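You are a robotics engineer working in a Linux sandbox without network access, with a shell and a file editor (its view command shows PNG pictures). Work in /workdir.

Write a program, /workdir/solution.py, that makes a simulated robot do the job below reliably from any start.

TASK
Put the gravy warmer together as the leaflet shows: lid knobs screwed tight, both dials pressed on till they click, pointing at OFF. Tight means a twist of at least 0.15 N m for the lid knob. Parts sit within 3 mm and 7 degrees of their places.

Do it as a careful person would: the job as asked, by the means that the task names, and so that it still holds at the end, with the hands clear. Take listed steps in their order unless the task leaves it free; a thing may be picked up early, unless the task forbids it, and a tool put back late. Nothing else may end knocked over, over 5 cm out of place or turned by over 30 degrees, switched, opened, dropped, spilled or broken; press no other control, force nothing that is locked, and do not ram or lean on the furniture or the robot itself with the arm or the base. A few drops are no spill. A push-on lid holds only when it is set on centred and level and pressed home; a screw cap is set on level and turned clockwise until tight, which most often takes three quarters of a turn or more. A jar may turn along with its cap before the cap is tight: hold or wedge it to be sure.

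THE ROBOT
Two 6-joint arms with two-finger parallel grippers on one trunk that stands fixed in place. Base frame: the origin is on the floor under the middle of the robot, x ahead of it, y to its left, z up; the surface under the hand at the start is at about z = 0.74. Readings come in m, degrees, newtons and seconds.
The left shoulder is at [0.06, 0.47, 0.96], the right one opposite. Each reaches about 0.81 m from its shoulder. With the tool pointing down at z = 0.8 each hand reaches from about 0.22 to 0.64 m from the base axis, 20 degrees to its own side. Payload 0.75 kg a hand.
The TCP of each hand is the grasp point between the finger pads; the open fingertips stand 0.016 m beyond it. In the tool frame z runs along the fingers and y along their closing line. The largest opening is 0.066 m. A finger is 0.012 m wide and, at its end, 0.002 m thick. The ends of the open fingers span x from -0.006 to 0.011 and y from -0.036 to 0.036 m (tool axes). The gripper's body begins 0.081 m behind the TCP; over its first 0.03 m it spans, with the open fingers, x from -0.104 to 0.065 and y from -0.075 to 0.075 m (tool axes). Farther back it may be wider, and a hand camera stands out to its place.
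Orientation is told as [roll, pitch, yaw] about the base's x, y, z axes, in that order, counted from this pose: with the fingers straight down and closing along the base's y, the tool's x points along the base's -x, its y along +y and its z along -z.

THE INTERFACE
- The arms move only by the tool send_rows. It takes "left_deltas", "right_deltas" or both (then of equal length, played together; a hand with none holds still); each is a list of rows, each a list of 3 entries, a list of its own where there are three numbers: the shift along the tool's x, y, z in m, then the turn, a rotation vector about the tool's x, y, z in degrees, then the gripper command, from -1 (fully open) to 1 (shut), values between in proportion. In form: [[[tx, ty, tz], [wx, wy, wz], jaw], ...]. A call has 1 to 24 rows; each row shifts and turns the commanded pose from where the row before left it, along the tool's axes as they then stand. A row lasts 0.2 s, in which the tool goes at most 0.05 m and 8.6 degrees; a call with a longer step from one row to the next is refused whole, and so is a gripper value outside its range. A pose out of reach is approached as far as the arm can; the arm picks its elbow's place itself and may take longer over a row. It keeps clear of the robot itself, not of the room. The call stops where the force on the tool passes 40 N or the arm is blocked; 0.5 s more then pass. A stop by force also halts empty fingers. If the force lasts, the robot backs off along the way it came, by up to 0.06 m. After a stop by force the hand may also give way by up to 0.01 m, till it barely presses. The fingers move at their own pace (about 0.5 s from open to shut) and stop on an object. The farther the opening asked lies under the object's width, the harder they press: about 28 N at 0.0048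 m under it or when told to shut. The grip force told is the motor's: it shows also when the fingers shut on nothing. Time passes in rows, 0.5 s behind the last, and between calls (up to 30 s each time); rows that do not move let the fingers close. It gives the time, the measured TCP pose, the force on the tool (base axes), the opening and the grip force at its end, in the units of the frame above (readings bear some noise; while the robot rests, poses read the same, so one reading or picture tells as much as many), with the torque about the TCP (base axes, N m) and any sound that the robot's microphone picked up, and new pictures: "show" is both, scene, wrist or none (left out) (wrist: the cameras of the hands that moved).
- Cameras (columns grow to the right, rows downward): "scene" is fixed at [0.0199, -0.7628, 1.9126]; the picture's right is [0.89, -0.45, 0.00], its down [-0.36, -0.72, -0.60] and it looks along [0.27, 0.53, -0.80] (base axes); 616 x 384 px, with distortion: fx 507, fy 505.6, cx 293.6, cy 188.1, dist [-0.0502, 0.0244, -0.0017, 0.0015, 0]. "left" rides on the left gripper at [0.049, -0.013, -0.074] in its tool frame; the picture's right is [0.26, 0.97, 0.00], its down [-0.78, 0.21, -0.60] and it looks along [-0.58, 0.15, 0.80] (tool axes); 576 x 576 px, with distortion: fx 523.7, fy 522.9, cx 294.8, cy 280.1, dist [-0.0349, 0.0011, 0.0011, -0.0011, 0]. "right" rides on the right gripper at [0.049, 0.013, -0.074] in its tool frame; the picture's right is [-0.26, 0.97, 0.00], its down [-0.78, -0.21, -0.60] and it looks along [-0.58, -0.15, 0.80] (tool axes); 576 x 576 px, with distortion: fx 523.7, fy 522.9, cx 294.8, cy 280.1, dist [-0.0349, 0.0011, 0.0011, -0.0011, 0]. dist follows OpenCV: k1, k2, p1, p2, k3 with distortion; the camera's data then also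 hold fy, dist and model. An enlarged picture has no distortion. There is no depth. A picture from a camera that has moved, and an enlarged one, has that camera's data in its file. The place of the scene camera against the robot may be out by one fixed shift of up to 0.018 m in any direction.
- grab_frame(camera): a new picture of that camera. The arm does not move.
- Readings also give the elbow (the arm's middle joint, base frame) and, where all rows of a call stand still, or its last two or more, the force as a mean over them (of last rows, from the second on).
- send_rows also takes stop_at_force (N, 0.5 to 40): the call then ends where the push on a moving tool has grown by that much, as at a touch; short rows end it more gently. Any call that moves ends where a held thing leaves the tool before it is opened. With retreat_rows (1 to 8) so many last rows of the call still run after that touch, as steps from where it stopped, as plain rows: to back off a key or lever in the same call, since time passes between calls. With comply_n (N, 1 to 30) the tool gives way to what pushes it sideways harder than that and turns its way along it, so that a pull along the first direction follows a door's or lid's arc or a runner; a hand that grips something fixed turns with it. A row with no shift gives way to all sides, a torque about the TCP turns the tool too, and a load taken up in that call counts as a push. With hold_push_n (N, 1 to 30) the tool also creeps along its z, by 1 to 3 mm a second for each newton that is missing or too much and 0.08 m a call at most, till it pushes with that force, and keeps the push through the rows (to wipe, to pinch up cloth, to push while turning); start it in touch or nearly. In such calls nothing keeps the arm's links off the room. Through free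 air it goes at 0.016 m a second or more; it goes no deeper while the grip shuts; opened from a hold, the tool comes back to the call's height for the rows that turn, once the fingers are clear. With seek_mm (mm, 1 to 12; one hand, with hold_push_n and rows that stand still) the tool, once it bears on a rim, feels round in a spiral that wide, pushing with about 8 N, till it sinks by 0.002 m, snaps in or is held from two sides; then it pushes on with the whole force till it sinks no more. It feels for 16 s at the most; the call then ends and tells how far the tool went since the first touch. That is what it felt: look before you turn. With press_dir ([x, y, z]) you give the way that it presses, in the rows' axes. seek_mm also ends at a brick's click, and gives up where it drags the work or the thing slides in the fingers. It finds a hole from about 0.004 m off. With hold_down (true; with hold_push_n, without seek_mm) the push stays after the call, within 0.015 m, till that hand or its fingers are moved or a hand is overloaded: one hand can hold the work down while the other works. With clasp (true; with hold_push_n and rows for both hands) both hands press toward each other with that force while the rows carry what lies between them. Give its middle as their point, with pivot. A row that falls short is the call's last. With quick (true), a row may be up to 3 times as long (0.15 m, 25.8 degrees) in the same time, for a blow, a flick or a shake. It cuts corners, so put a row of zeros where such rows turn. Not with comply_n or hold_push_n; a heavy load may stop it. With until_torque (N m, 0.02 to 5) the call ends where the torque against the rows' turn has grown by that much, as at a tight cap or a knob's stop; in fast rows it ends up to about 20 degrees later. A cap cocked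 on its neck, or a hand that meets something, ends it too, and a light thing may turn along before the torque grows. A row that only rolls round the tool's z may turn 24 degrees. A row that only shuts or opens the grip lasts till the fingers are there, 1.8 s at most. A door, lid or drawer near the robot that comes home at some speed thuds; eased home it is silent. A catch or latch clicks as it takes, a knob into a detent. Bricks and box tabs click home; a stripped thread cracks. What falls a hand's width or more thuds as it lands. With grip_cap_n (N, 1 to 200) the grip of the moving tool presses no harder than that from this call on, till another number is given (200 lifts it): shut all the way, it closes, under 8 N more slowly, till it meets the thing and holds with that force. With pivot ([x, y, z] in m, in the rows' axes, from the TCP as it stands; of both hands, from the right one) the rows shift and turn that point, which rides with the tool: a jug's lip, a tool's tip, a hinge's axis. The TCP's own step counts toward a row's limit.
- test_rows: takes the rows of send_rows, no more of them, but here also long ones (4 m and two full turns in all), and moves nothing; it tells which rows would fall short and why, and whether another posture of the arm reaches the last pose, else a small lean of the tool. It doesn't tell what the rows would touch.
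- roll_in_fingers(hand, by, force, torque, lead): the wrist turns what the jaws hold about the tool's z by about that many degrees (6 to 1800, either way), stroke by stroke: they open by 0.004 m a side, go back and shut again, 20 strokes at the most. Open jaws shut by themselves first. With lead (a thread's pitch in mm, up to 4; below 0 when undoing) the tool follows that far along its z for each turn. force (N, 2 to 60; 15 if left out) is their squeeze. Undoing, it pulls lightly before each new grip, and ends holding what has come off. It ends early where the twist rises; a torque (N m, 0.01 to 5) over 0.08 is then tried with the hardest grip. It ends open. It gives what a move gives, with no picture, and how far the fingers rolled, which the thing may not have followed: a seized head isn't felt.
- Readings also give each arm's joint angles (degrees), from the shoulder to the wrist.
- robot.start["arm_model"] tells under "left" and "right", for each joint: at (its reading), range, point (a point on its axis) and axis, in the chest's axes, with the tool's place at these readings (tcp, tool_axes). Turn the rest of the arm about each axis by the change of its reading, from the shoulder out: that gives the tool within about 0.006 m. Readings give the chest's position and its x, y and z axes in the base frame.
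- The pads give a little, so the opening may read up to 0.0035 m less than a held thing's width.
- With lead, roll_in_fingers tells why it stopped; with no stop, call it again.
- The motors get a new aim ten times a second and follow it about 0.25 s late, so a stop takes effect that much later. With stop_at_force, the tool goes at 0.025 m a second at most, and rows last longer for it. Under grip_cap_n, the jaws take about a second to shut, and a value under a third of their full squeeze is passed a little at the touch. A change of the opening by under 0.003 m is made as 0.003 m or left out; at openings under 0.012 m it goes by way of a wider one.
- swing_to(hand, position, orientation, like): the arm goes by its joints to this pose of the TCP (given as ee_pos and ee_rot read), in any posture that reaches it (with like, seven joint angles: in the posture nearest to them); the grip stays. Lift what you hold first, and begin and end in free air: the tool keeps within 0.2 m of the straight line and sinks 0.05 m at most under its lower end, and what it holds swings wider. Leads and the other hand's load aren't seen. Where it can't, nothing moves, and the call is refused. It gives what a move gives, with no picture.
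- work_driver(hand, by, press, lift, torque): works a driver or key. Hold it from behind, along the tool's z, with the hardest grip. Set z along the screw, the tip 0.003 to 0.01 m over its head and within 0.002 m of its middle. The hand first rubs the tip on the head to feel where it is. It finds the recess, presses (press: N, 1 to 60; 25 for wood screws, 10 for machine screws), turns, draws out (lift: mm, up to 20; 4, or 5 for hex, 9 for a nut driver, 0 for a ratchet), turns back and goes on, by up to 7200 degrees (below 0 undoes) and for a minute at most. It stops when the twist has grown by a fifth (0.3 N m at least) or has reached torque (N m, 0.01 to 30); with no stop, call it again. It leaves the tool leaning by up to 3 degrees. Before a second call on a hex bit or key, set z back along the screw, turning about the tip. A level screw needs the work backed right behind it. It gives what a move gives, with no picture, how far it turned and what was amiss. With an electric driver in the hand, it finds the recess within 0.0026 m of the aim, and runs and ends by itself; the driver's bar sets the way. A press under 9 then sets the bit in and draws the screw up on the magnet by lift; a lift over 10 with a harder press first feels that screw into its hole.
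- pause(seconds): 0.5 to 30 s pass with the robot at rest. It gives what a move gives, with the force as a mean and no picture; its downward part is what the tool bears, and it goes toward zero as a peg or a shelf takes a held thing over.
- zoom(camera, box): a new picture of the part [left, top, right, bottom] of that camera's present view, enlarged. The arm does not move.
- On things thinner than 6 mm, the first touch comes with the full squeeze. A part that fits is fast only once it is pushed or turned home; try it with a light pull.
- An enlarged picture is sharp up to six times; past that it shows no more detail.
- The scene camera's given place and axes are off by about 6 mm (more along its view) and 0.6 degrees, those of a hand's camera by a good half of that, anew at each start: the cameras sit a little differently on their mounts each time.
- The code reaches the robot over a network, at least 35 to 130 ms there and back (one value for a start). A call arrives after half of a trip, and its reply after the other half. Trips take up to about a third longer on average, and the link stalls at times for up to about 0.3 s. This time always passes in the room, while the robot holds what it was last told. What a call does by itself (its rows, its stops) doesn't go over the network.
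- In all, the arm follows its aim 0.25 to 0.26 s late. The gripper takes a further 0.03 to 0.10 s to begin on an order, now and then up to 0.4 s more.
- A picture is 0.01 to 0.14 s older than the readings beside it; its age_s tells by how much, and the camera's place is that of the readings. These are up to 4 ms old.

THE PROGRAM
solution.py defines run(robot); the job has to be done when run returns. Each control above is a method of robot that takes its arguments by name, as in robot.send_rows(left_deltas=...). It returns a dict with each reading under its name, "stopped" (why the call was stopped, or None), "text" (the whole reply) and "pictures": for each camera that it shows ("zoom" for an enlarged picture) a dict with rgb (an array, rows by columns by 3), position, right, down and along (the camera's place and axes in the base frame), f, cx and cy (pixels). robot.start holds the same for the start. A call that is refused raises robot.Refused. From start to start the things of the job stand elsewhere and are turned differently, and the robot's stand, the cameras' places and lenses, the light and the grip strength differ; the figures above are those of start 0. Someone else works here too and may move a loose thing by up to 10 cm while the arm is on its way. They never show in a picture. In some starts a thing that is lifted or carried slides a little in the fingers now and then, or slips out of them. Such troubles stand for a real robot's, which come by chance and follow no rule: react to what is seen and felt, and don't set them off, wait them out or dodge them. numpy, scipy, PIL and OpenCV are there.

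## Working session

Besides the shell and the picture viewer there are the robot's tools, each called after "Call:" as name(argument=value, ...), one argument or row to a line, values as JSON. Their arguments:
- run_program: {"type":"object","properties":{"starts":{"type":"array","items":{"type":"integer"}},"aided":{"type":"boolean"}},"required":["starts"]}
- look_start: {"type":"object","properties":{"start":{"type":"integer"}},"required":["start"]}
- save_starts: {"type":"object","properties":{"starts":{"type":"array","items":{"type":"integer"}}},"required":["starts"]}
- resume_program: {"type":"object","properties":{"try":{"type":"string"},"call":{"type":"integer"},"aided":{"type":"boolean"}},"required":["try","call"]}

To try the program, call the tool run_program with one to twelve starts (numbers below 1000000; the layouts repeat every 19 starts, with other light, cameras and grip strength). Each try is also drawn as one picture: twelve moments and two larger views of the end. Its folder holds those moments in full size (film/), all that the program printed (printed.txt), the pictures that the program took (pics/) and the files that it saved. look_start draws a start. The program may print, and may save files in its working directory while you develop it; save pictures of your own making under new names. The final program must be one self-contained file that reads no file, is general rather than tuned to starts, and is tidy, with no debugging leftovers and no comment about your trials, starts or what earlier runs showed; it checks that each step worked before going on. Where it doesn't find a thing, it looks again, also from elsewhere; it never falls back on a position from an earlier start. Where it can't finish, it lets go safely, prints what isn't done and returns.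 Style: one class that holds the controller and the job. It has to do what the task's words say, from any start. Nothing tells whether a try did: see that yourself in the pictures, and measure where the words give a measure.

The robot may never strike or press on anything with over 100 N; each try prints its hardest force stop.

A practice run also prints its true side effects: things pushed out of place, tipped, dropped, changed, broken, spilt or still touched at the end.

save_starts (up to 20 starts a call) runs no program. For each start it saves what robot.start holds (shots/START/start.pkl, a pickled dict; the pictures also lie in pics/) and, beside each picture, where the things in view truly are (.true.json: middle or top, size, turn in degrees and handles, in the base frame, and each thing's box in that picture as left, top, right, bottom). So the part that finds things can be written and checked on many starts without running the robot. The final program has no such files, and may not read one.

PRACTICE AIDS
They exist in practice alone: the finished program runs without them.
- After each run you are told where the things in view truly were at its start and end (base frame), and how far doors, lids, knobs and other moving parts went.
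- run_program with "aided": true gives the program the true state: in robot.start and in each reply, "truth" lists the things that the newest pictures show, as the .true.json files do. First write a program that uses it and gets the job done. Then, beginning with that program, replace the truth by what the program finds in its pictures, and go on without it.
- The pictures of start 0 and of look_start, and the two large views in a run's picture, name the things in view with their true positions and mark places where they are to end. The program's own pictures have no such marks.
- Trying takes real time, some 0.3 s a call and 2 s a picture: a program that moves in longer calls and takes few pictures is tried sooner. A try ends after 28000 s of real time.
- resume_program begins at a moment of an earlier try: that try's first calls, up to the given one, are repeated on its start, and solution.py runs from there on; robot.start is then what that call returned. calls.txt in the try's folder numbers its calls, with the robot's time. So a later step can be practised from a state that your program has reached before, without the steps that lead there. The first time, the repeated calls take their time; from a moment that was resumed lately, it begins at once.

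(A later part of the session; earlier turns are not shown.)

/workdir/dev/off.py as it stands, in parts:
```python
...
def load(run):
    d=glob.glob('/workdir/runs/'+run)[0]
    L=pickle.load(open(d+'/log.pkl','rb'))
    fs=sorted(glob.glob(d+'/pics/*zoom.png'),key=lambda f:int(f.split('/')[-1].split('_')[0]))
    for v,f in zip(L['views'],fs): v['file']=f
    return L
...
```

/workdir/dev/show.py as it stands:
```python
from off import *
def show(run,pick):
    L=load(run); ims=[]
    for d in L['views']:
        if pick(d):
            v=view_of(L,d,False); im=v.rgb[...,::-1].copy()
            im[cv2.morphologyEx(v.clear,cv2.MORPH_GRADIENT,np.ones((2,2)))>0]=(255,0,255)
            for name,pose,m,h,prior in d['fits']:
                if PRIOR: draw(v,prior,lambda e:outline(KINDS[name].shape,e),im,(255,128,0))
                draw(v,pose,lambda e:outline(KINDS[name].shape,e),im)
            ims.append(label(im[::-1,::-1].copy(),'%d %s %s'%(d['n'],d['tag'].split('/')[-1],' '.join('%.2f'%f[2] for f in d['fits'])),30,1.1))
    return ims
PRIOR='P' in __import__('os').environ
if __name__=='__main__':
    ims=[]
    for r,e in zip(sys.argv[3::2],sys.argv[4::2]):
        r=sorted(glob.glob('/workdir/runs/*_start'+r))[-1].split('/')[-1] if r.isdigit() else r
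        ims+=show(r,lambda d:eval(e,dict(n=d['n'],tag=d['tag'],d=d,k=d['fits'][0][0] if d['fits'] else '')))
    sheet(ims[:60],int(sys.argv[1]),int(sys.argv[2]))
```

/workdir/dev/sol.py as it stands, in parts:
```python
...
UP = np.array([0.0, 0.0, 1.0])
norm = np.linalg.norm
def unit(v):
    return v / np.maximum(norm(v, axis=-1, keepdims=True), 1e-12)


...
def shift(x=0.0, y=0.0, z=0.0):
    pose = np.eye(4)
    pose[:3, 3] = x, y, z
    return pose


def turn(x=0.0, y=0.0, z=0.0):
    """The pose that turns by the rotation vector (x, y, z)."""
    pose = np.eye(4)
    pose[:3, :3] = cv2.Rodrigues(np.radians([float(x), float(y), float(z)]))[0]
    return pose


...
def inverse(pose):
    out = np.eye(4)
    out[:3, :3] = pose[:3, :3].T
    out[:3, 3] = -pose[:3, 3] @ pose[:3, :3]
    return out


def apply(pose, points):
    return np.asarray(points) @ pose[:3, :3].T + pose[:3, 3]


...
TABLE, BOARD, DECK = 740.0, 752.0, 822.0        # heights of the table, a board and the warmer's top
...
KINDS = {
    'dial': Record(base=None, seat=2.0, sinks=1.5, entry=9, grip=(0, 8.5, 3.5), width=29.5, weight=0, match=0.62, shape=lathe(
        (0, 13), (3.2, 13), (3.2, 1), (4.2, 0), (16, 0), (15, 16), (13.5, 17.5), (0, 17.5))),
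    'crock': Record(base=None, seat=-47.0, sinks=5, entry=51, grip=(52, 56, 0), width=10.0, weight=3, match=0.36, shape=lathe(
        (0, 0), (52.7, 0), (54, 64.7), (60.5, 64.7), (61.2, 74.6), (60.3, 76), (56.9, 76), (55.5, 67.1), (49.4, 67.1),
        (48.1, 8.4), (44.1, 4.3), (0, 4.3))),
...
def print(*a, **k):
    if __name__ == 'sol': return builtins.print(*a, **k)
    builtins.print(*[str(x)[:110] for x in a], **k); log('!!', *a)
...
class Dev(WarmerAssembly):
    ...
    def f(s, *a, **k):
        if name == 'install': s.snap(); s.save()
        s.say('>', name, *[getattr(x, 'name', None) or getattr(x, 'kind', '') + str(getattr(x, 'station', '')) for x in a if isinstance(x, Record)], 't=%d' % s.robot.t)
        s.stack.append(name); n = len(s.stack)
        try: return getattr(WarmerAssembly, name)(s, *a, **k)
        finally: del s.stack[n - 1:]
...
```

```bash
cd /workdir && grep -B9 "does not show" runs/020_start116/log.txt | sed -E 's/\[ +/[/g; s/ +/ /g' | cut -c1-130 | head -32; echo; grep -B7 "does not show" runs/020_start132/log.txt | sed -E 's/\[ +/[/g; s/ +/ /g' | cut -c1-130; echo; grep -B16 "does not sit" runs/020_start123/log.txt | sed -E 's/\[ +/[/g; s/ +/ /g' | cut -c1-130
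```

```text
277 base [-0. 0. -0.] 0.57/17
278 glide [-0.3 -0.9 0.1] F [4. -1. 2.] e58
279 m crock 0.71/149 d [-0. 0.3 -0. ] tilt 0.6 w [-74.2 23.4 9.8] T [1.7 1.5 -1.1] 1 179.0
280 settle 1 [-0.7 -0.6 1.3] [-0.2 -0. 1.4]
281 glide [-0.7 1.1 -0.1] F [0. 1. 8.] e58
282 glide [-3.6 -5.1 13.3] F [-13. 11. 16.] e59
283 glide [-3.2 -5.3 15.6] F [-11. 10. 18.] e60
284 m crock 0.10/143 FAIL d [0. 0. 0.] tilt 1.1 w [-71.5 29.8 -33.7] T [4.4 12.8 24.4] 20 -175.0
285 m crock 0.24/119 FAIL d [0. 0. 0.] tilt 1.1 w [-71.5 29.8 -33.7] T [4.4 12.8 24.4] 20 -175.0
!! Trying again: the crock does not show in the fingers.
--
324 base [-0. 0. -0.] 0.30/9
325 glide [-1.2 -0.9 -1.6] F [3. -2. 1.] e61
326 m crock 0.58/151 d [0.2 0.4 -0. ] tilt 0.5 w [-73.5 23.4 7.9] T [1.8 1.3 -1.2] 1 -173.0
327 settle 1 [-1.4 -0.7 -0.6] [-0.5 0.3 -1.9]
328 glide [0.7 1.3 0.2] F [0. 3. 9.] e62
329 glide [-4.4 -5.8 13.5] F [-12. 9. 16.] e64
330 glide [-3.7 -7.4 17.2] F [-28. 20. 16.] e64
331 m crock 0.08/156 FAIL d [0. 0. 0.] tilt 1.3 w [-71.3 31.5 -32. ] T [3.9 13.1 21.7] 21 -166.0
332 m crock 0.17/124 FAIL d [0. 0. 0.] tilt 1.3 w [-71.3 31.5 -32. ] T [3.9 13.1 21.7] 21 -166.0
!! Trying again: the crock does not show in the fingers.
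--
372 base [-0. 0. -0.] 0.33/10
373 glide [-0.8 0.4 -1.5] F [3. -1. 1.] e61
374 m crock 0.64/148 d [-0. -0.1 -0.1] tilt 0.4 w [-73.9 22.3 8.2] T [2.3 1.8 -1.5] 1 -172.0
376 settle 2 [-1.1 0.4 -0.3] [-0.3 0.2 -0.1]
377 glide [0.3 1.4 0.3] F [1. 1. 6.] e61
378 glide [-4.4 -6.2 14. ] F [-12. 8. 16.] e63
379 glide [-4.2 -7.1 17.1] F [-12. 7. 18.] e63
380 m crock 0.10/166 FAIL d [0. 0. 0.] tilt 1.6 w [-71.2 31.6 -31.7] T [4. 14. 21.4] 21 -166.0
381 m crock 0.17/131 FAIL d [0. 0. 0.] tilt 1.6 w [-71.2 31.6 -31.7] T [4. 14. 21.4] 21 -166.0
!! Trying again: the crock does not show in the fingers.

322 base [0. 0. 0.] 0.00/0
323 glide [1.4 0.2 -1.1] F [3. -4. 2.] e62
324 m lid 0.54/360 d [0.9 -0.7 -1.1] tilt 0.4 w [-77.4 23.6 30.8] T [-3.8 3.2 0.5] 0 -134.0
326 settle 2 [2.3 -0.3 -0.7] [0.6 -0.2 0.3]
327 glide [0.9 0.4 -1.1] F [4. -6. 8.] e64
328 m lid 0.46/361 FAIL d [0. 0. 0.] tilt 0.1 w [-76.2 22.6 14.9] T [-4.5 3.3 0.3] 0 -134.0
329 m lid 0.47/359 FAIL d [0. 0. 0.] tilt 0.1 w [-76.2 22.6 14.9] T [-4.5 3.3 0.3] 0 -134.0
!! Trying again: the lid does not show in the fingers.
--
368 base [0. 0. 0.] 0.00/0
369 glide [-1.1 -1.4 -1.4] F [3. -3. 3.] e62
370 m lid 0.60/348 d [-0.9 0.7 1.1] tilt 0.8 w [-73.3 23.3 32.7] T [-2.8 2.7 -0.4] 1 -134.0
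372 settle 2 [-2. -0.3 1.2] [0.2 0.2 -0.1]
373 glide [-0.1 -0. -0.1] F [2. -2. 7.] e62
374 m lid 0.46/351 FAIL d [0. 0. 0.] tilt 0.4 w [-75.3 23.1 15.9] T [-3.6 3.1 -0.7] 0 -134.0
375 m lid 0.44/350 FAIL d [0. 0. 0.] tilt 0.4 w [-75.3 23.1 15.9] T [-3.6 3.1 -0.7] 0 -134.0
!! Trying again: the lid does not show in the fingers.

297 settle 2 [1.5 -1.7 -1.1] [-0. 0.1 -0.2]
299 closed 10.3
301 m crock 0.68/158 d [-0.6 4.7 -6.7] tilt 8.2 [537.1 368.7 768.4] T [-4.1 -0.3 -2. ] 8 -165.0
301 > place left t=444
306 m crock 0.62/157 d [-0.1 0. 0.2] tilt 0.4 w [-72.8 23.3 35.8] T [-3.9 0.5 -1. ] 1 -156.0
307 glide [-1.2 0.7 -0.2] F [2. -2. 1.] e86
308 base [0.6 2.1 0.7] 0.93/60
309 glide [-0.5 0.9 -1.3] F [3. -2. 1.] e87
310 m crock 0.66/157 d [0.1 0. -0. ] tilt 0.0 w [-74.4 20. 9.3] T [-3.9 -0.7 -0.5] 0 -156.0
313 settle 3 [-0.6 0.9 0.1] [0.7 0.2 0.9]
314 glide [0. 1.7 -3.2] F [2. -2. 3.] e88
315 glide [-0.7 1.3 -3.6] F [0. 1. 3.] e89
316 m crock 0.72/138 d [0.2 0.1 1.2] tilt 0.5 w [-74.6 19.1 -49.3] T [-4.1 -1.3 -1.9] 0 -155.0
321 > inspect left crock0 t=475
323 learn True 0.94/147 [-0.3 -0.1 0. -0. ]
324 m crock 0.39/330 d [-5. 3.3 -2.3] tilt 0.6 w [-71.3 21.7 -45.2] T [-0.4 0.9 -7. ] 0 -155.0
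!! Trying again: the crock does not sit right.
```

```bash
cd /workdir/dev && python3 show.py 4 400 020_start116 "n in (277,279,284)" 020_start132 "n in (322,324,328)" 020_start123 "n in (316,324)"; ./lg 116 262 277 150; ./lg 116 395 440 150
```

```text
263   m crock 0.54/201  d [-4.7 -0.1 1.4] tilt 0.3 [604.7 281.4 753.5] T [2.2 5.7 -1.5] 0 -95.0
265   settle 2 [6.1 0.1 -0.8] [-0.1 0.3 -0.3]
267   closed 11.5
269   m crock 0.52/151  d [0.4 -1.8 -6.] tilt 7.2 [607.3 274.6 770.8] T [-4.2 5.6 -0.5] 7 -88.0
269  > place left t=389
275   m crock 0.70/150  d [-0.6 5.3 0.1] tilt 1.2 w [-74.3 16.9 33.2] T [2. 2.1 -1.5] 1 180.0
276   glide [-0.8 -0.2 -0.6] F [-15. 11. -2.] e56
277   base [-0. 0. -0.] 0.57/17
396 > search crock0 t=616
396 > install crock0 t=616
396  route crock 0 cost 4.8 left lean 40 direct 0.3s
396  > inspect left t=616
398   learn True 0.95/204 [0.4 -0.4 -0. 0.]
398  > examine left crock0 t=620
400   m crock 0.62/432  d [-1.1 -0.7 -1.1] tilt 0.3 [621.2 293.7 752.] T [-3. 6.2 0.] 0 -84.0
400  > pick left crock0 t=623
405   m crock 0.73/292  d [-0.3 0.5 0.4] tilt 0.1 [620.7 294.3 752.3] T [-2.7 5.7 -0.3] 0 -84.0
407   m crock 0.53/195  d [-4.9 -0. 0.8] tilt 0.4 [615.6 294.2 753.2] T [2.2 5.7 -1.2] 0 -84.0
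409   settle 2 [5.8 -0.2 -0.5] [0.4 -0.6 0.8]
411   closed 10.9
413   m crock 0.24/171 FAIL d [0. 0. 0.] tilt 0.3 [616.9 293. 777.9] T [-6. -1.2 -14.9] 14 -77.0
414   m crock 0.54/193  d [-1.3 -6.6 -14.3] tilt 14.3 [614.3 277.2 764.8] T [-4.7 5.5 -0.6] 14 -77.0
414  > place left t=638
420   m crock 0.55/195  d [-0.5 0.9 -0.9] tilt 1.3 w [-73.1 21.9 34.3] T [2.1 7.7 -0.6] 1 -170.0
421   glide [0.1 0.6 -0.3] F [4. -1. 1.] e65
422   base [-0. 0. -0.] 0.60/18
423   glide [0. -0.1 -1.4] F [4. -2. 1.] e66
424   m crock 0.52/195  d [0. 0.7 -0.] tilt 0.3 w [-74.9 22.3 8.4] T [1.9 6. -0.7] 0 -170.0
424   settle 0 [-0.2 0.5 -0.1] [-0.2 0.5 -0.1]
425   glide [-1.4 0.8 -6.2] F [4. -1. 1.] e67
426   glide [-0.7 1.1 -4.1] F [3. -1. 2.] e68
427   m crock 0.64/182  d [-0.3 4.4 0.4] tilt 0.0 w [-74.8 17.3 -50.7] T [1.9 1.2 -0.6] 0 -171.0
432  > inspect left crock0 t=670
434   learn True 0.96/158 [0. 0.3 -0. 0.1]
435   m crock 0.69/329  d [-0.6 -5.4 -6.9] tilt 0.2 w [-75.4 23.9 -52.7] T [0.5 6.3 0.4] 0 -171.0
435 > search crock1 t=676
435 > install crock1 t=676
435  route crock 1 cost 2.4 right lean 25 direct 1.2s
435  > inspect right t=676
438   learn True 0.90/277 [0.4 0.4 0. -0.1]
438  > examine right crock1 t=686
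440   m crock 0.66/404  d [-0. -1.6 1.4] tilt 10.3 [688.1 -350.1 749.1] T [4.1 7.8 0.5] 10 98.0
440  > pick right crock1 t=690
```

View /workdir/v/a.png

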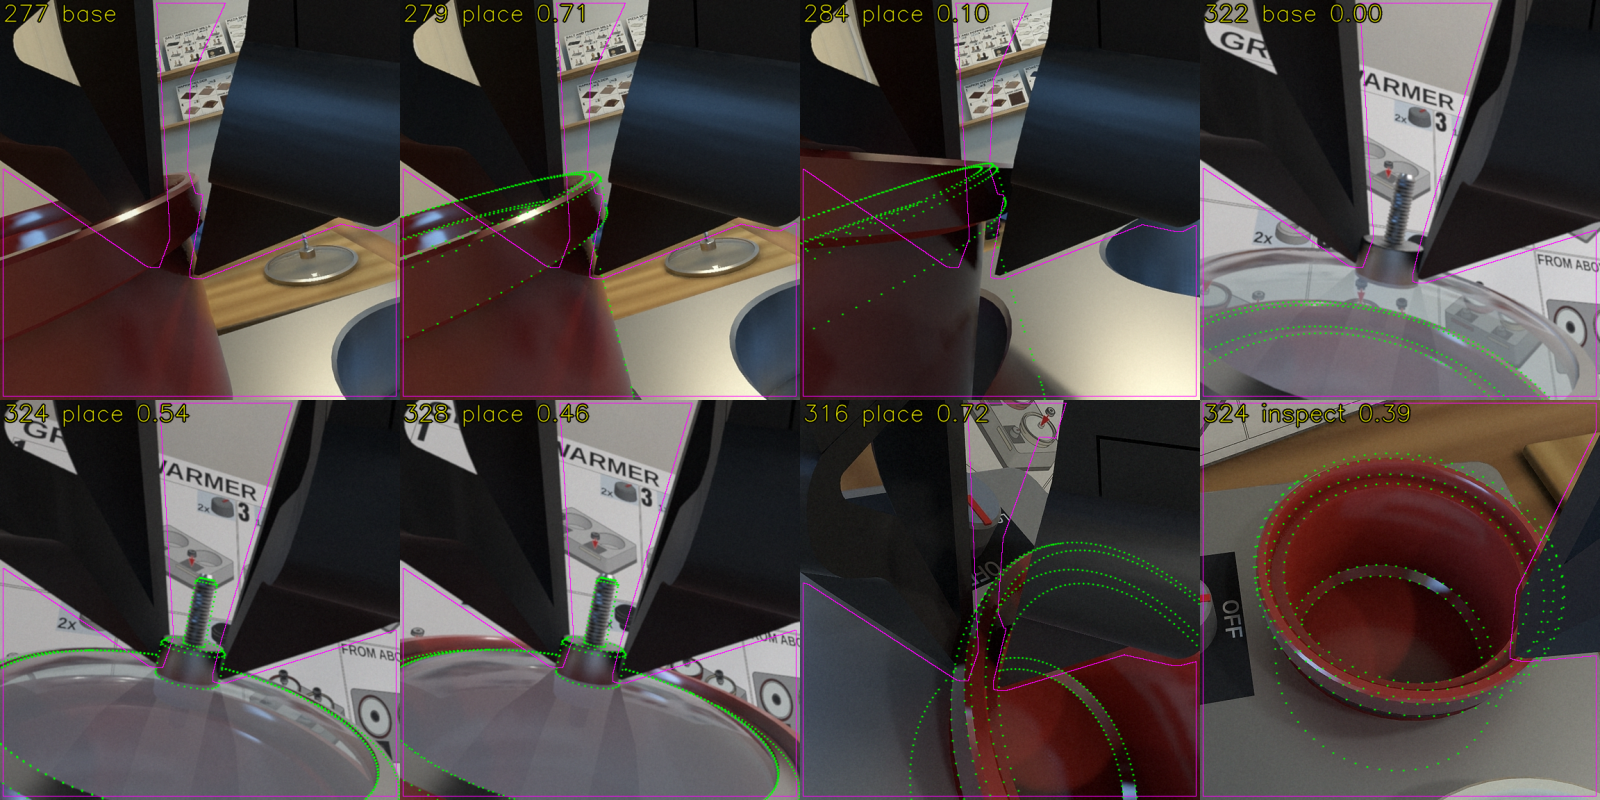

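```bash
cd /workdir && cat src/b_vision.py; cat dev/off.py
```

```text
# ---------------------------------------------------------------- pictures and edge models
# An edge model is an array with one row for each sample: a point, then the edge's direction there.

FRAME = 576
DIRECTIONS = 12


def polyline(corners, spacing):
    rows = []
    for a, b in zip(np.asarray(corners[:-1], float), np.asarray(corners[1:], float)):
        count = max(1, round(norm(b - a) / spacing))
        shares = (np.arange(count)[:, None] + 0.5) / count
        rows.append(np.c_[a + shares * (b - a), np.tile(unit(b - a), (count, 1))])
    return np.vstack(rows)


def circle(radius, z, count):
    a = (np.arange(count) + 0.5) * 2 * np.pi / count
    return np.c_[radius * np.cos(a), radius * np.sin(a), np.full(count, z), -np.sin(a), np.cos(a), np.zeros(count)]


def moved(pose, edges):
    return np.c_[apply(pose, edges[:, :3]), edges[:, 3:] @ pose[:3, :3].T]


def to_pixels(view, local):
    return local[..., :2] / np.maximum(local[..., 2:], 3.0) * view.focal + view.centre


def project(view, points):
    return to_pixels(view, apply(inverse(view.pose), points))


def on_plane(view, pixels, point, normal=UP):
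    """Where the rays through pixels meet a plane."""
    rays = np.insert((np.asarray(pixels, float) - view.centre) / view.focal, 2, 1.0, axis=-1) @ view.pose[:3, :3].T
    eye = view.pose[:3, 3]
    return eye + rays * ((point - eye) @ normal / (rays @ normal))[..., None]


def sample(image, pixels):
    pixels = np.asarray(pixels, np.float32)
    grid = pixels if pixels.ndim == 3 else pixels[None]
    values = cv2.remap(image, grid, None, cv2.INTER_LINEAR)
    return values if pixels.ndim == 3 else values[0]


def hull_mask(view, points):
    mask = np.zeros(view.rgb.shape[:2], np.uint8)
    cv2.fillConvexPoly(mask, cv2.convexHull(np.clip(project(view, points), -2e4, 2e4).round().astype(np.int32)), 1)
    return mask


def prepare_edges(view):
    """Adds the colour gradients and, for each edge direction, the distance to the nearest such edge in pixel thirds."""
    smooth = cv2.GaussianBlur(np.sqrt(view.rgb.astype(np.float32) + 4), (0, 0), 1.1)
    dx, dy = cv2.Sobel(smooth, -1, 1, 0) / 8, cv2.Sobel(smooth, -1, 0, 1) / 8
    xx, yy, xy = (dx * dx).sum(2), (dy * dy).sum(2), (dx * dy).sum(2)
    strength = np.sqrt(np.hypot(xx - yy, 2 * xy))
    normal = np.arctan2(2 * xy, xx - yy) / 2
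    view.gradient = np.dstack([xx - yy, 2 * xy]) * view.clear[..., None]
    view.faint = max(0.045, 3.0 * np.percentile(strength[::3, ::3], 35))
    grid = np.dstack(np.meshgrid(*map(np.arange, strength.shape[::-1])))
    step = np.dstack([np.cos(normal), np.sin(normal)])
    ridge = (strength >= sample(strength, grid + step)) & (strength >= sample(strength, grid - step))
    flank = np.minimum(sample(strength, grid + 3 * step), sample(strength, grid - 3 * step))
    ridge &= (strength - flank > view.faint) & (view.clear > 0)
    count, labels, stats, _ = cv2.connectedComponentsWithStats(ridge.astype(np.uint8))
    ridge &= stats[labels, cv2.CC_STAT_AREA] >= 7
    bins = normal * DIRECTIONS / np.pi
    layers = (ridge & (abs((bins - k + DIRECTIONS / 2) % DIRECTIONS - DIRECTIONS / 2) < 1.3) for k in range(DIRECTIONS))
    view.distance = np.array([cv2.convertScaleAbs(cv2.distanceTransform(np.uint8(~layer), cv2.DIST_L2, 3).clip(0, 85), alpha=3)
                              for layer in layers])
    return view


def seen_edges(view, pose, edges):
    """Of a posed edge model: the samples in clear view, their pixels, normals and pixel shifts per twist."""
    local = inverse(view.pose) @ pose
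    points = apply(local, edges[:, :3])
    pixels = to_pixels(view, points)
    along = unit(to_pixels(view, points + 0.01 * edges[:, 3:] @ local[:3, :3].T) - pixels)
    moves = np.concatenate([np.radians(np.cross(np.eye(3)[:, None], edges[None, :, :3])),
                            np.repeat(np.eye(3)[:, None], len(edges), axis=1)]) @ local[:3, :3].T
    slopes = (to_pixels(view, points + 0.01 * moves) - pixels) * 100
    clear = (sample(view.clear, pixels) > 0) & (points[:, 2] > 10)
    return Record(pixels=pixels, normals=along[:, ::-1] * [-1, 1], slopes=slopes, clear=clear)


def search_pose(view, model, pose, spread, rng, tries=2500):
    """Coarse to fine random search for the pose at which a model lies on the picture's edges.

    model(eye) gives the edges seen from a point of its own frame; spread is the covariance of the twist.
    """
    edges = model(apply(inverse(pose), view.pose[:3, 3]))
    seen = seen_edges(view, pose, edges)
    if seen.clear.sum() < 12:
        return pose
    across = np.einsum('kni,ni->nk', seen.slopes, seen.normals)[seen.clear]
    effect, prior = across.T @ across / len(across), np.linalg.inv(spread)
    extent = np.sqrt(np.trace(effect @ spread))
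    near = np.flatnonzero((abs(seen.pixels - FRAME / 2) < FRAME / 2 + extent).all(1))
    near = near[::max(1, round(len(near) / 140))]
    points = edges[near, :3].astype(np.float32)
    bins = np.round(np.arctan2(*seen.normals[near].T[::-1]) * DIRECTIONS / np.pi).astype(int) % DIRECTIONS
    local = (inverse(view.pose) @ pose).astype(np.float32)
    best, step, blur = np.zeros((1, 6)), spread * 1.5, max(2.0, 0.55 * extent)
    while True:
        noise = rng.standard_normal((tries, 6)) @ np.linalg.cholesky(step).T
        twists = np.r_[best, best[rng.integers(len(best), size=tries)] + noise]
        turns = local[:3, :3] @ Rotation.from_rotvec(np.radians(twists[:, :3])).as_matrix().astype(np.float32)
        cloud = points @ turns.transpose(0, 2, 1) + apply(local, twists[:, None, 3:].astype(np.float32))
        u, v = np.clip(to_pixels(view, cloud) + 0.5, 0, FRAME - 1).astype(np.int32).transpose(2, 0, 1)
        close = np.where(view.clear[v, u] > 0, np.maximum(0, 1 - view.distance[bins, v, u] / np.float32(4.8 * blur)), 0.25)
        score = close.sum(1) / max(12, seen.clear[near].sum()) - 0.004 * np.einsum('ni,ij,nj->n', twists, prior, twists)
        best = twists[np.argsort(-score)[:24]]
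        if blur < 1.3:
            return pose @ twist(best[0])
        step, blur, tries = np.linalg.inv(prior + effect * 9 / blur ** 2), blur * 0.66, 700


def edge_offsets(view, seen, reach):
    """For each sample, the offset along its normal to the nearest edge of its direction (nan where there is none)."""
    steps = np.arange(-reach - 1, reach + 1.1, 0.5)
    gradient = sample(view.gradient, seen.pixels[:, None] + steps[:, None] * seen.normals[:, None])
    nx, ny = seen.normals.T[..., None]
    strength = np.sqrt(np.maximum(0, gradient[..., 0] * (nx * nx - ny * ny) + gradient[..., 1] * 2 * nx * ny))
    square = strength ** 2 > 0.7 * norm(gradient, axis=2)
    strength = ndimage.gaussian_filter1d(strength, 0.8, axis=1)
    before, here, after = strength[:, :-2], strength[:, 1:-1], strength[:, 2:]
    peak = (here > before) & (here >= after) & (here > view.faint * 1.2) & square[:, 1:-1] & seen.clear[:, None]
    offsets = steps[1:-1] + 0.25 * (after - before) / np.maximum(2 * here - before - after, 1e-9)
    pick = np.where(peak, abs(offsets) - 0.3 * np.log(here + 1e-9), np.inf).argmin(1)
    rows = np.arange(len(pick))
    return np.where(peak[rows, pick], offsets[rows, pick], np.nan), here[rows, pick] / view.faint


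def refine_pose(view, model, pose, expected, spread):
    """Least squares on the edges of a view, with a prior.

    The match is the share of samples that lie on an edge; it is less where those of one direction all fail to.
    """
    prior = np.linalg.inv(spread)
    for reach in (3.0, 3.0, 2.0, 2.0, 1.5):
        seen = seen_edges(view, pose, model(apply(inverse(pose), view.pose[:3, 3])))
        offsets, strength = edge_offsets(view, seen, reach)
        found, hit = ~np.isnan(offsets), abs(offsets) < 1.0
        across, offsets = np.einsum('kni,ni->nk', seen.slopes, seen.normals)[found], offsets[found]
        trust = np.minimum(1, strength[found] / 4) / (1 + (2.5 * offsets / reach) ** 2) ** 2
        trust *= 160 / max(40, trust.sum())
        weight = prior + across.T @ (across * trust[:, None])
        pull = prior @ untwist(inverse(pose) @ expected) + across.T @ (trust * offsets)
        pose = pose @ twist(np.linalg.solve(weight, pull))
    share, facing = hit.sum() / max(seen.clear.sum(), 30), (circle(1, 0, 12)[:, :2] @ seen.normals.T) ** 4
    worst = ((facing @ hit + 3 * share) / (facing @ seen.clear + 3)).min()
    return Record(pose=pose, spread=np.linalg.inv(weight), match=min(share, 2 * worst), hits=hit.sum(),
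                  count=seen.clear.sum())


def fit_pose(view, model, expected, spread, rng, rounds=1):
    fits = [refine_pose(view, model, search_pose(view, model, expected, spread, rng), expected, spread)
            for _ in range(rounds)]
    return max(fits, key=lambda fit: fit.hits)


def variances(*deviations):
    return np.diag(np.square(np.array(deviations, float)))


def level_grid(z, low, high, cell):
    """The cells' places of a map of the level plane z."""
    return np.dstack(np.meshgrid(np.arange(low[0], high[0], cell), np.arange(low[1], high[1], cell), [z]))


def rectangles(value, weight, places, half, step):
    """Poses of rectangles that are lower in value than their surround, on a weighted map from above; best first."""
    cell, found = places[0, 1, 0] - places[0, 0, 0], []
    layers = np.dstack([value * weight, weight]).astype(np.float32)
    size, (a, b) = value.shape[::-1], np.round(half[:2] / cell).astype(int)
    for yaw in range(0, 180, step):
        warp = cv2.getRotationMatrix2D((size[0] / 2, size[1] / 2), yaw, 1)
        turned, score = cv2.warpAffine(layers, warp, size), 0
        for axis, reach, strip in ((1, a, (3, 2 * b - 5)), (0, b, (2 * a - 5, 3))):
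            strips = cv2.blur(turned, strip)
            strips[..., 0] /= np.maximum(strips[..., 1], 1e-3)
            for side in (1, -1):
                outer, inner = (np.roll(strips, side * (reach + extra), axis) for extra in (2, -2))
                contrast = (outer - inner)[..., 0] * np.minimum(outer, inner)[..., 1]
                score = score + np.sqrt(np.maximum(0, contrast))
        _, best, _, at = cv2.minMaxLoc(score)
        column, row = cv2.invertAffineTransform(warp) @ np.r_[at, 1]
        found.append((best, shift(*places[0, 0] + [column * cell, row * cell, 0]) @ turn(z=yaw)))
    return [pose for _, pose in sorted(found, key=lambda item: -item[0])]


# ---------------------------------------------------------------- solids

def box_gap(pose, half, points):
    """How far points are from a box; negative inside."""
    beyond = abs(apply(inverse(pose), points)) - half
    return norm(np.maximum(beyond, 0), axis=-1) + np.minimum(beyond.max(-1), 0)


def lathe(*profile):
    """A body of revolution about z from its (radius, height) outline, given from the bottom's middle outward."""
    profile = np.array(profile, float)
    radius, height = profile.max(0)
    solid = np.zeros((int(height * 5) + 3, int(radius * 5) + 3), np.uint8)
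    cv2.fillPoly(solid, [np.round(profile * 5 + [0, 1]).astype(np.int32)], 1)
    gaps = (ndimage.distance_transform_edt(1 - solid) - ndimage.distance_transform_edt(solid)) / 5
    return Record(profile=profile, radius=radius, height=height, middle=UP * height / 2, gaps=gaps,
                  size=np.hypot(2 * radius, height), normals=unit(np.diff(profile, axis=0))[:, ::-1] * [1, -1])


def lathe_gap(shape, points):
    """Roughly how far points in a body's own frame are from it; negative inside."""
    out, up = np.hypot(points[..., 0], points[..., 1]) * 5, points[..., 2] * 5 + 1
    column, row = np.minimum(out, shape.gaps.shape[1] - 1), np.clip(up, 0, len(shape.gaps) - 1)
    near, beyond = shape.gaps[(row + 0.5).astype(int), (column + 0.5).astype(int)], np.hypot(out - column, up - row) / 5
    return np.where(beyond > 0, np.hypot(near, beyond), near)


def cage(shape, pose, margin=0.0):
    """Points on the body, or that far round it."""
    rings = [circle(r + margin, z + np.sign(z - shape.height / 2) * margin, 12) for r, z in shape.profile]
    return apply(pose, np.vstack(rings)[:, :3])


def screened(shape, points, eye):
    """Which points the body hides from the eye, all in its own frame."""
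    rays = unit(eye - points)
    start = np.maximum(0, ((shape.middle - points) * rays).sum(1) - shape.size / 2)
    steps = start[:, None] + np.linspace(0.06, 1, 60) ** 2 * shape.size
    return (lathe_gap(shape, points[:, None] + steps[..., None] * rays[:, None]) < -0.3).any(1)


def outline(shape, eye):
    """The edge model of a body of revolution: its creases and contours as the eye sees them."""
    rows, spacing = [], min(shape.radius / 12, norm(eye - shape.middle) / 60)
    for k, ((r, z), (r_next, z_next), (out, up)) in enumerate(zip(shape.profile, shape.profile[1:], shape.normals)):
        if r > 0:
            ring = circle(r, z, int(max(20, 2 * np.pi * r / spacing)))
            facing = shape.normals[[k - 1, k]] @ [ring[:, :2] @ eye[:2] / r - r, np.full(len(ring), eye[2] - z)]
            rows.append(ring[(facing[0] * facing[1] < 0) | (shape.normals[k - 1] @ shape.normals[k] < 0.88)])
        cosine = (r + up * (z - eye[2]) / out) / (norm(eye[:2]) + 1e-9) if out > 0.05 else 2
        if abs(cosine) < 1:
            line = polyline([[r, 0, z], [r_next, 0, z_next]], min(spacing, 0.4 * r + 0.1))
            rows += [moved(turn(z=heading(eye) + side * np.degrees(np.arccos(cosine))), line) for side in (1, -1)]
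    edges = np.vstack(rows)
    return edges[~screened(shape, edges[:, :3], eye)]


import sys,glob,json,pickle
sys.path.insert(0,'/workdir/dev')
from sol import *
class Fake:
    Refused=Exception
    def __init__(s,k=0): s.start=pickle.load(open('/workdir/shots/%d/start.pkl'%k,'rb'))
def job(k=0): return WarmerAssembly(Fake(k))
def load(run):
    d=glob.glob('/workdir/runs/'+run)[0]
    L=pickle.load(open(d+'/log.pkl','rb'))
    fs=sorted(glob.glob(d+'/pics/*zoom.png'),key=lambda f:int(f.split('/')[-1].split('_')[0]))
    for v,f in zip(L['views'],fs): v['file']=f
    return L
def view_of(L,d,edges=True):
    v=Record(**d); v.arm=[a for a in L['arms'] if a.name==d['arm']][0]
    v.rgb=cv2.imread(d['file'])[...,::-1].copy()
    hidden=sum(hull_mask(v,apply(v.tool,finger_points(s,side,v.width))) for s in FINGER_SOLIDS for side in (1,-1))
    v.clear=cv2.erode((hidden==0).astype(np.uint8),np.ones((11,11)),borderValue=0)
    return prepare_edges(v) if edges else v
def draw(v,pose,model,im=None,col=(0,255,0)):
    im=v.rgb[...,::-1].copy() if im is None else im
    for p in project(v,apply(pose,model(apply(inverse(pose),v.pose[:3,3]))[:,:3])):
        if abs(p).max()<3000: cv2.circle(im,tuple(int(round(c*16)) for c in p),12,col,-1,cv2.LINE_AA,4)
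    return im
def sheet(ims,cols,size=None,out='/workdir/v/a.png'):
    ims=[cv2.resize(i,(size,size),interpolation=cv2.INTER_AREA) if size else i for i in ims]
    while len(ims)%cols: ims.append(ims[0]*0)
    cv2.imwrite(out,np.vstack([np.hstack(ims[i:i+cols]) for i in range(0,len(ims),cols)]))
def label(im,s,y=22,sc=.7):
    cv2.putText(im,s,(4,y),0,sc,(0,0,0),4,cv2.LINE_AA); cv2.putText(im,s,(4,y),0,sc,(0,255,255),1,cv2.LINE_AA); return im
```

```bash
cd /workdir/dev && cat > k1.py <<'EOF'
from off import *
def cases(kind='crock',runs='0[12][06789]_start*'):
    for r in sorted(glob.glob('/workdir/runs/'+runs)):
        r=r.split('/')[-1]
        if r[:3] in('010',): continue
        try: L=load(r)
        except Exception: continue
        T={e['n']:e.get('truth') for e in L['log'] if e['call']=='zoom'}
        W0=[t for t in L.get('truth0') or [] if 'warmer' in t['name'] and 'leaf' not in t['name']]
        for d in L['views']:
            tr=T.get(d['n']) or []
            W0=[t for t in tr if t['name']=='gravy warmer'] or W0
            if d['tag'].endswith('place') and d['fits'] and d['fits'][0][0]==kind and W0 and 'file' in d:
                k,pose,m,h,prior=d['fits'][0]; mid=apply(pose,KINDS[k].shape.middle)
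                c=[t for t in tr if t['name'].endswith(kind) and norm(np.array(t['centre'])*1000-mid)<30]
                if not c: continue
                x,y,z,yaw=d['state'][24:]; W=shift(x,y,z)@turn(z=yaw)
                Wt=shift(*np.array(W0[0]['centre'][:2])*1000,DECK)@turn(z=W0[0]['yaw'])
                yield r,L,d,apply(W,apply(inverse(Wt),np.array(c[0]['centre'])*1000)-[0,0.8,0]),c[0]
if __name__=='__main__':
    last=None
    for r,L,d,true,t in cases():
        k,pose,m,h,prior=d['fits'][0]; mid=apply(pose,KINDS[k].shape.middle)
        y=unit(d['tool'][:3,1]*[1,1,0]); x=np.cross(y,UP); e=true-mid
        hold=inverse(d['tool'])@pose
        if (r,t['name'])!=last: print('\n',r[:3],r[9:],t['name'][:3],'lean %d'%np.degrees(np.arcsin(d['tool'][2,0])),end=': ')
        last=r,t['name']; print('%d %.2f(%.1f %.1f)'%(d['n'],m,e@x,e@y),end=' ')
EOF
python3 k1.py | cut -c1-170
```

```text
 016 100 cre lean 0: 205 0.70(-0.4 1.0) 209 0.66(-0.4 0.3) 213 0.68(-0.2 1.1) 
 016 100 red lean 0: 242 0.71(-0.5 -0.6) 246 0.76(-0.4 -0.9) 253 0.76(0.4 -0.2) 
 016 101 cre lean 0: 275 0.62(-1.6 -0.6) 279 0.67(-1.4 1.1) 286 0.61(-2.6 0.9) 
 016 101 red lean 0: 316 0.68(-1.6 0.2) 320 0.67(-0.1 0.3) 324 0.79(-1.4 -1.0) 
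 016 102 cre lean 0: 207 0.58(-0.3 -0.2) 215 0.59(-0.5 0.3) 218 0.62(0.2 1.0) 227 0.59(-0.2 1.6) 253 0.56(-1.2 0.5) 
 016 104 red lean 2: 247 0.64(-0.6 0.0) 251 0.66(-0.7 -0.2) 260 0.67(0.1 0.2) 
 016 104 cre lean -1: 289 0.75(-1.2 0.7) 293 0.71(0.0 0.8) 302 0.74(-0.1 0.3) 
 016 97 red lean -12: 291 0.57(-1.3 2.0) 295 0.56(-1.0 1.1) 315 0.21(40.7 4.7) 316 0.70(27.1 5.6) 319 0.67(26.5 9.2) 328 0.62(26.7 8.6) 358 0.67(-1.0 -0.8) 362 0.63(-0.4 
 016 99 red lean 0: 228 0.82(0.2 -1.7) 232 0.86(0.4 -1.7) 238 0.81(0.2 -1.7) 239 0.81(0.1 -1.6) 243 0.75(2.5 -3.6) 244 0.78(1.7 -3.9) 246 0.71(3.8 -3.2) 247 0.74(3.2 -3.4
 020 116 red lean -35: 275 0.70(3.7 1.9) 279 0.71(4.3 1.7) 284 0.10(-7.8 3.6) 322 0.61(4.3 1.8) 326 0.58(5.2 0.7) 331 0.08(-7.4 3.9) 332 0.17(0.7 1.6) 370 0.64(3.6 1.5) 3
 020 116 cre lean -22: 458 0.60(-2.7 -0.5) 462 0.61(-2.7 0.2) 465 0.63(1.3 -1.9) 
 020 117 red lean -23: 265 0.67(-0.9 -0.8) 269 0.68(-0.6 -0.1) 272 0.67(0.0 -0.6) 
 020 117 cre lean -18: 301 0.62(-0.4 -0.5) 305 0.63(-1.2 -0.3) 309 0.70(-1.7 -0.1) 
 020 121 cre lean -26: 250 0.40(-2.6 1.7) 254 0.41(-1.3 1.0) 262 0.41(0.5 1.4) 
 020 123 cre lean -24: 266 0.57(-2.2 1.5) 270 0.54(-1.3 0.4) 275 0.66(-1.1 0.7) 
 020 123 red lean -6: 306 0.62(-1.4 -0.7) 310 0.66(-1.8 -1.9) 316 0.72(-2.3 -2.3) 
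 020 124 red lean -17: 342 0.70(1.6 -1.5) 346 0.69(2.0 -1.3) 349 0.72(1.8 -0.8) 
 020 124 cre lean -7: 377 0.57(0.2 1.5) 381 0.63(0.4 1.1) 385 0.66(-0.5 1.3) 
 020 129 red lean -27: 289 0.66(-3.1 -2.6) 293 0.63(-2.2 -2.6) 299 0.59(-2.5 -2.3) 
 020 129 cre lean -17: 331 0.61(-0.8 1.5) 335 0.62(-1.0 1.2) 339 0.65(-0.9 1.5) 
 020 130 cre lean -23: 280 0.62(-1.4 -0.2) 284 0.64(-1.2 0.1) 289 0.59(-3.6 0.9) 
 020 132 red lean -24: 241 0.53(-1.7 0.2) 245 0.52(-2.9 -0.1) 252 0.55(-4.5 0.3) 
 020 132 cre lean -14: 281 0.65(-0.0 -0.5) 285 0.66(-0.2 -0.1) 288 0.60(-1.3 -0.6) 
```

```bash
cd /workdir/dev && python3 show.py 3 576 020_start116 "n in (261,263,269)" 020_start129 "n in (293,)" 020_start132 "n in (245,)" 020_start116 "n in (462,)"
```

```text
(no output)
```

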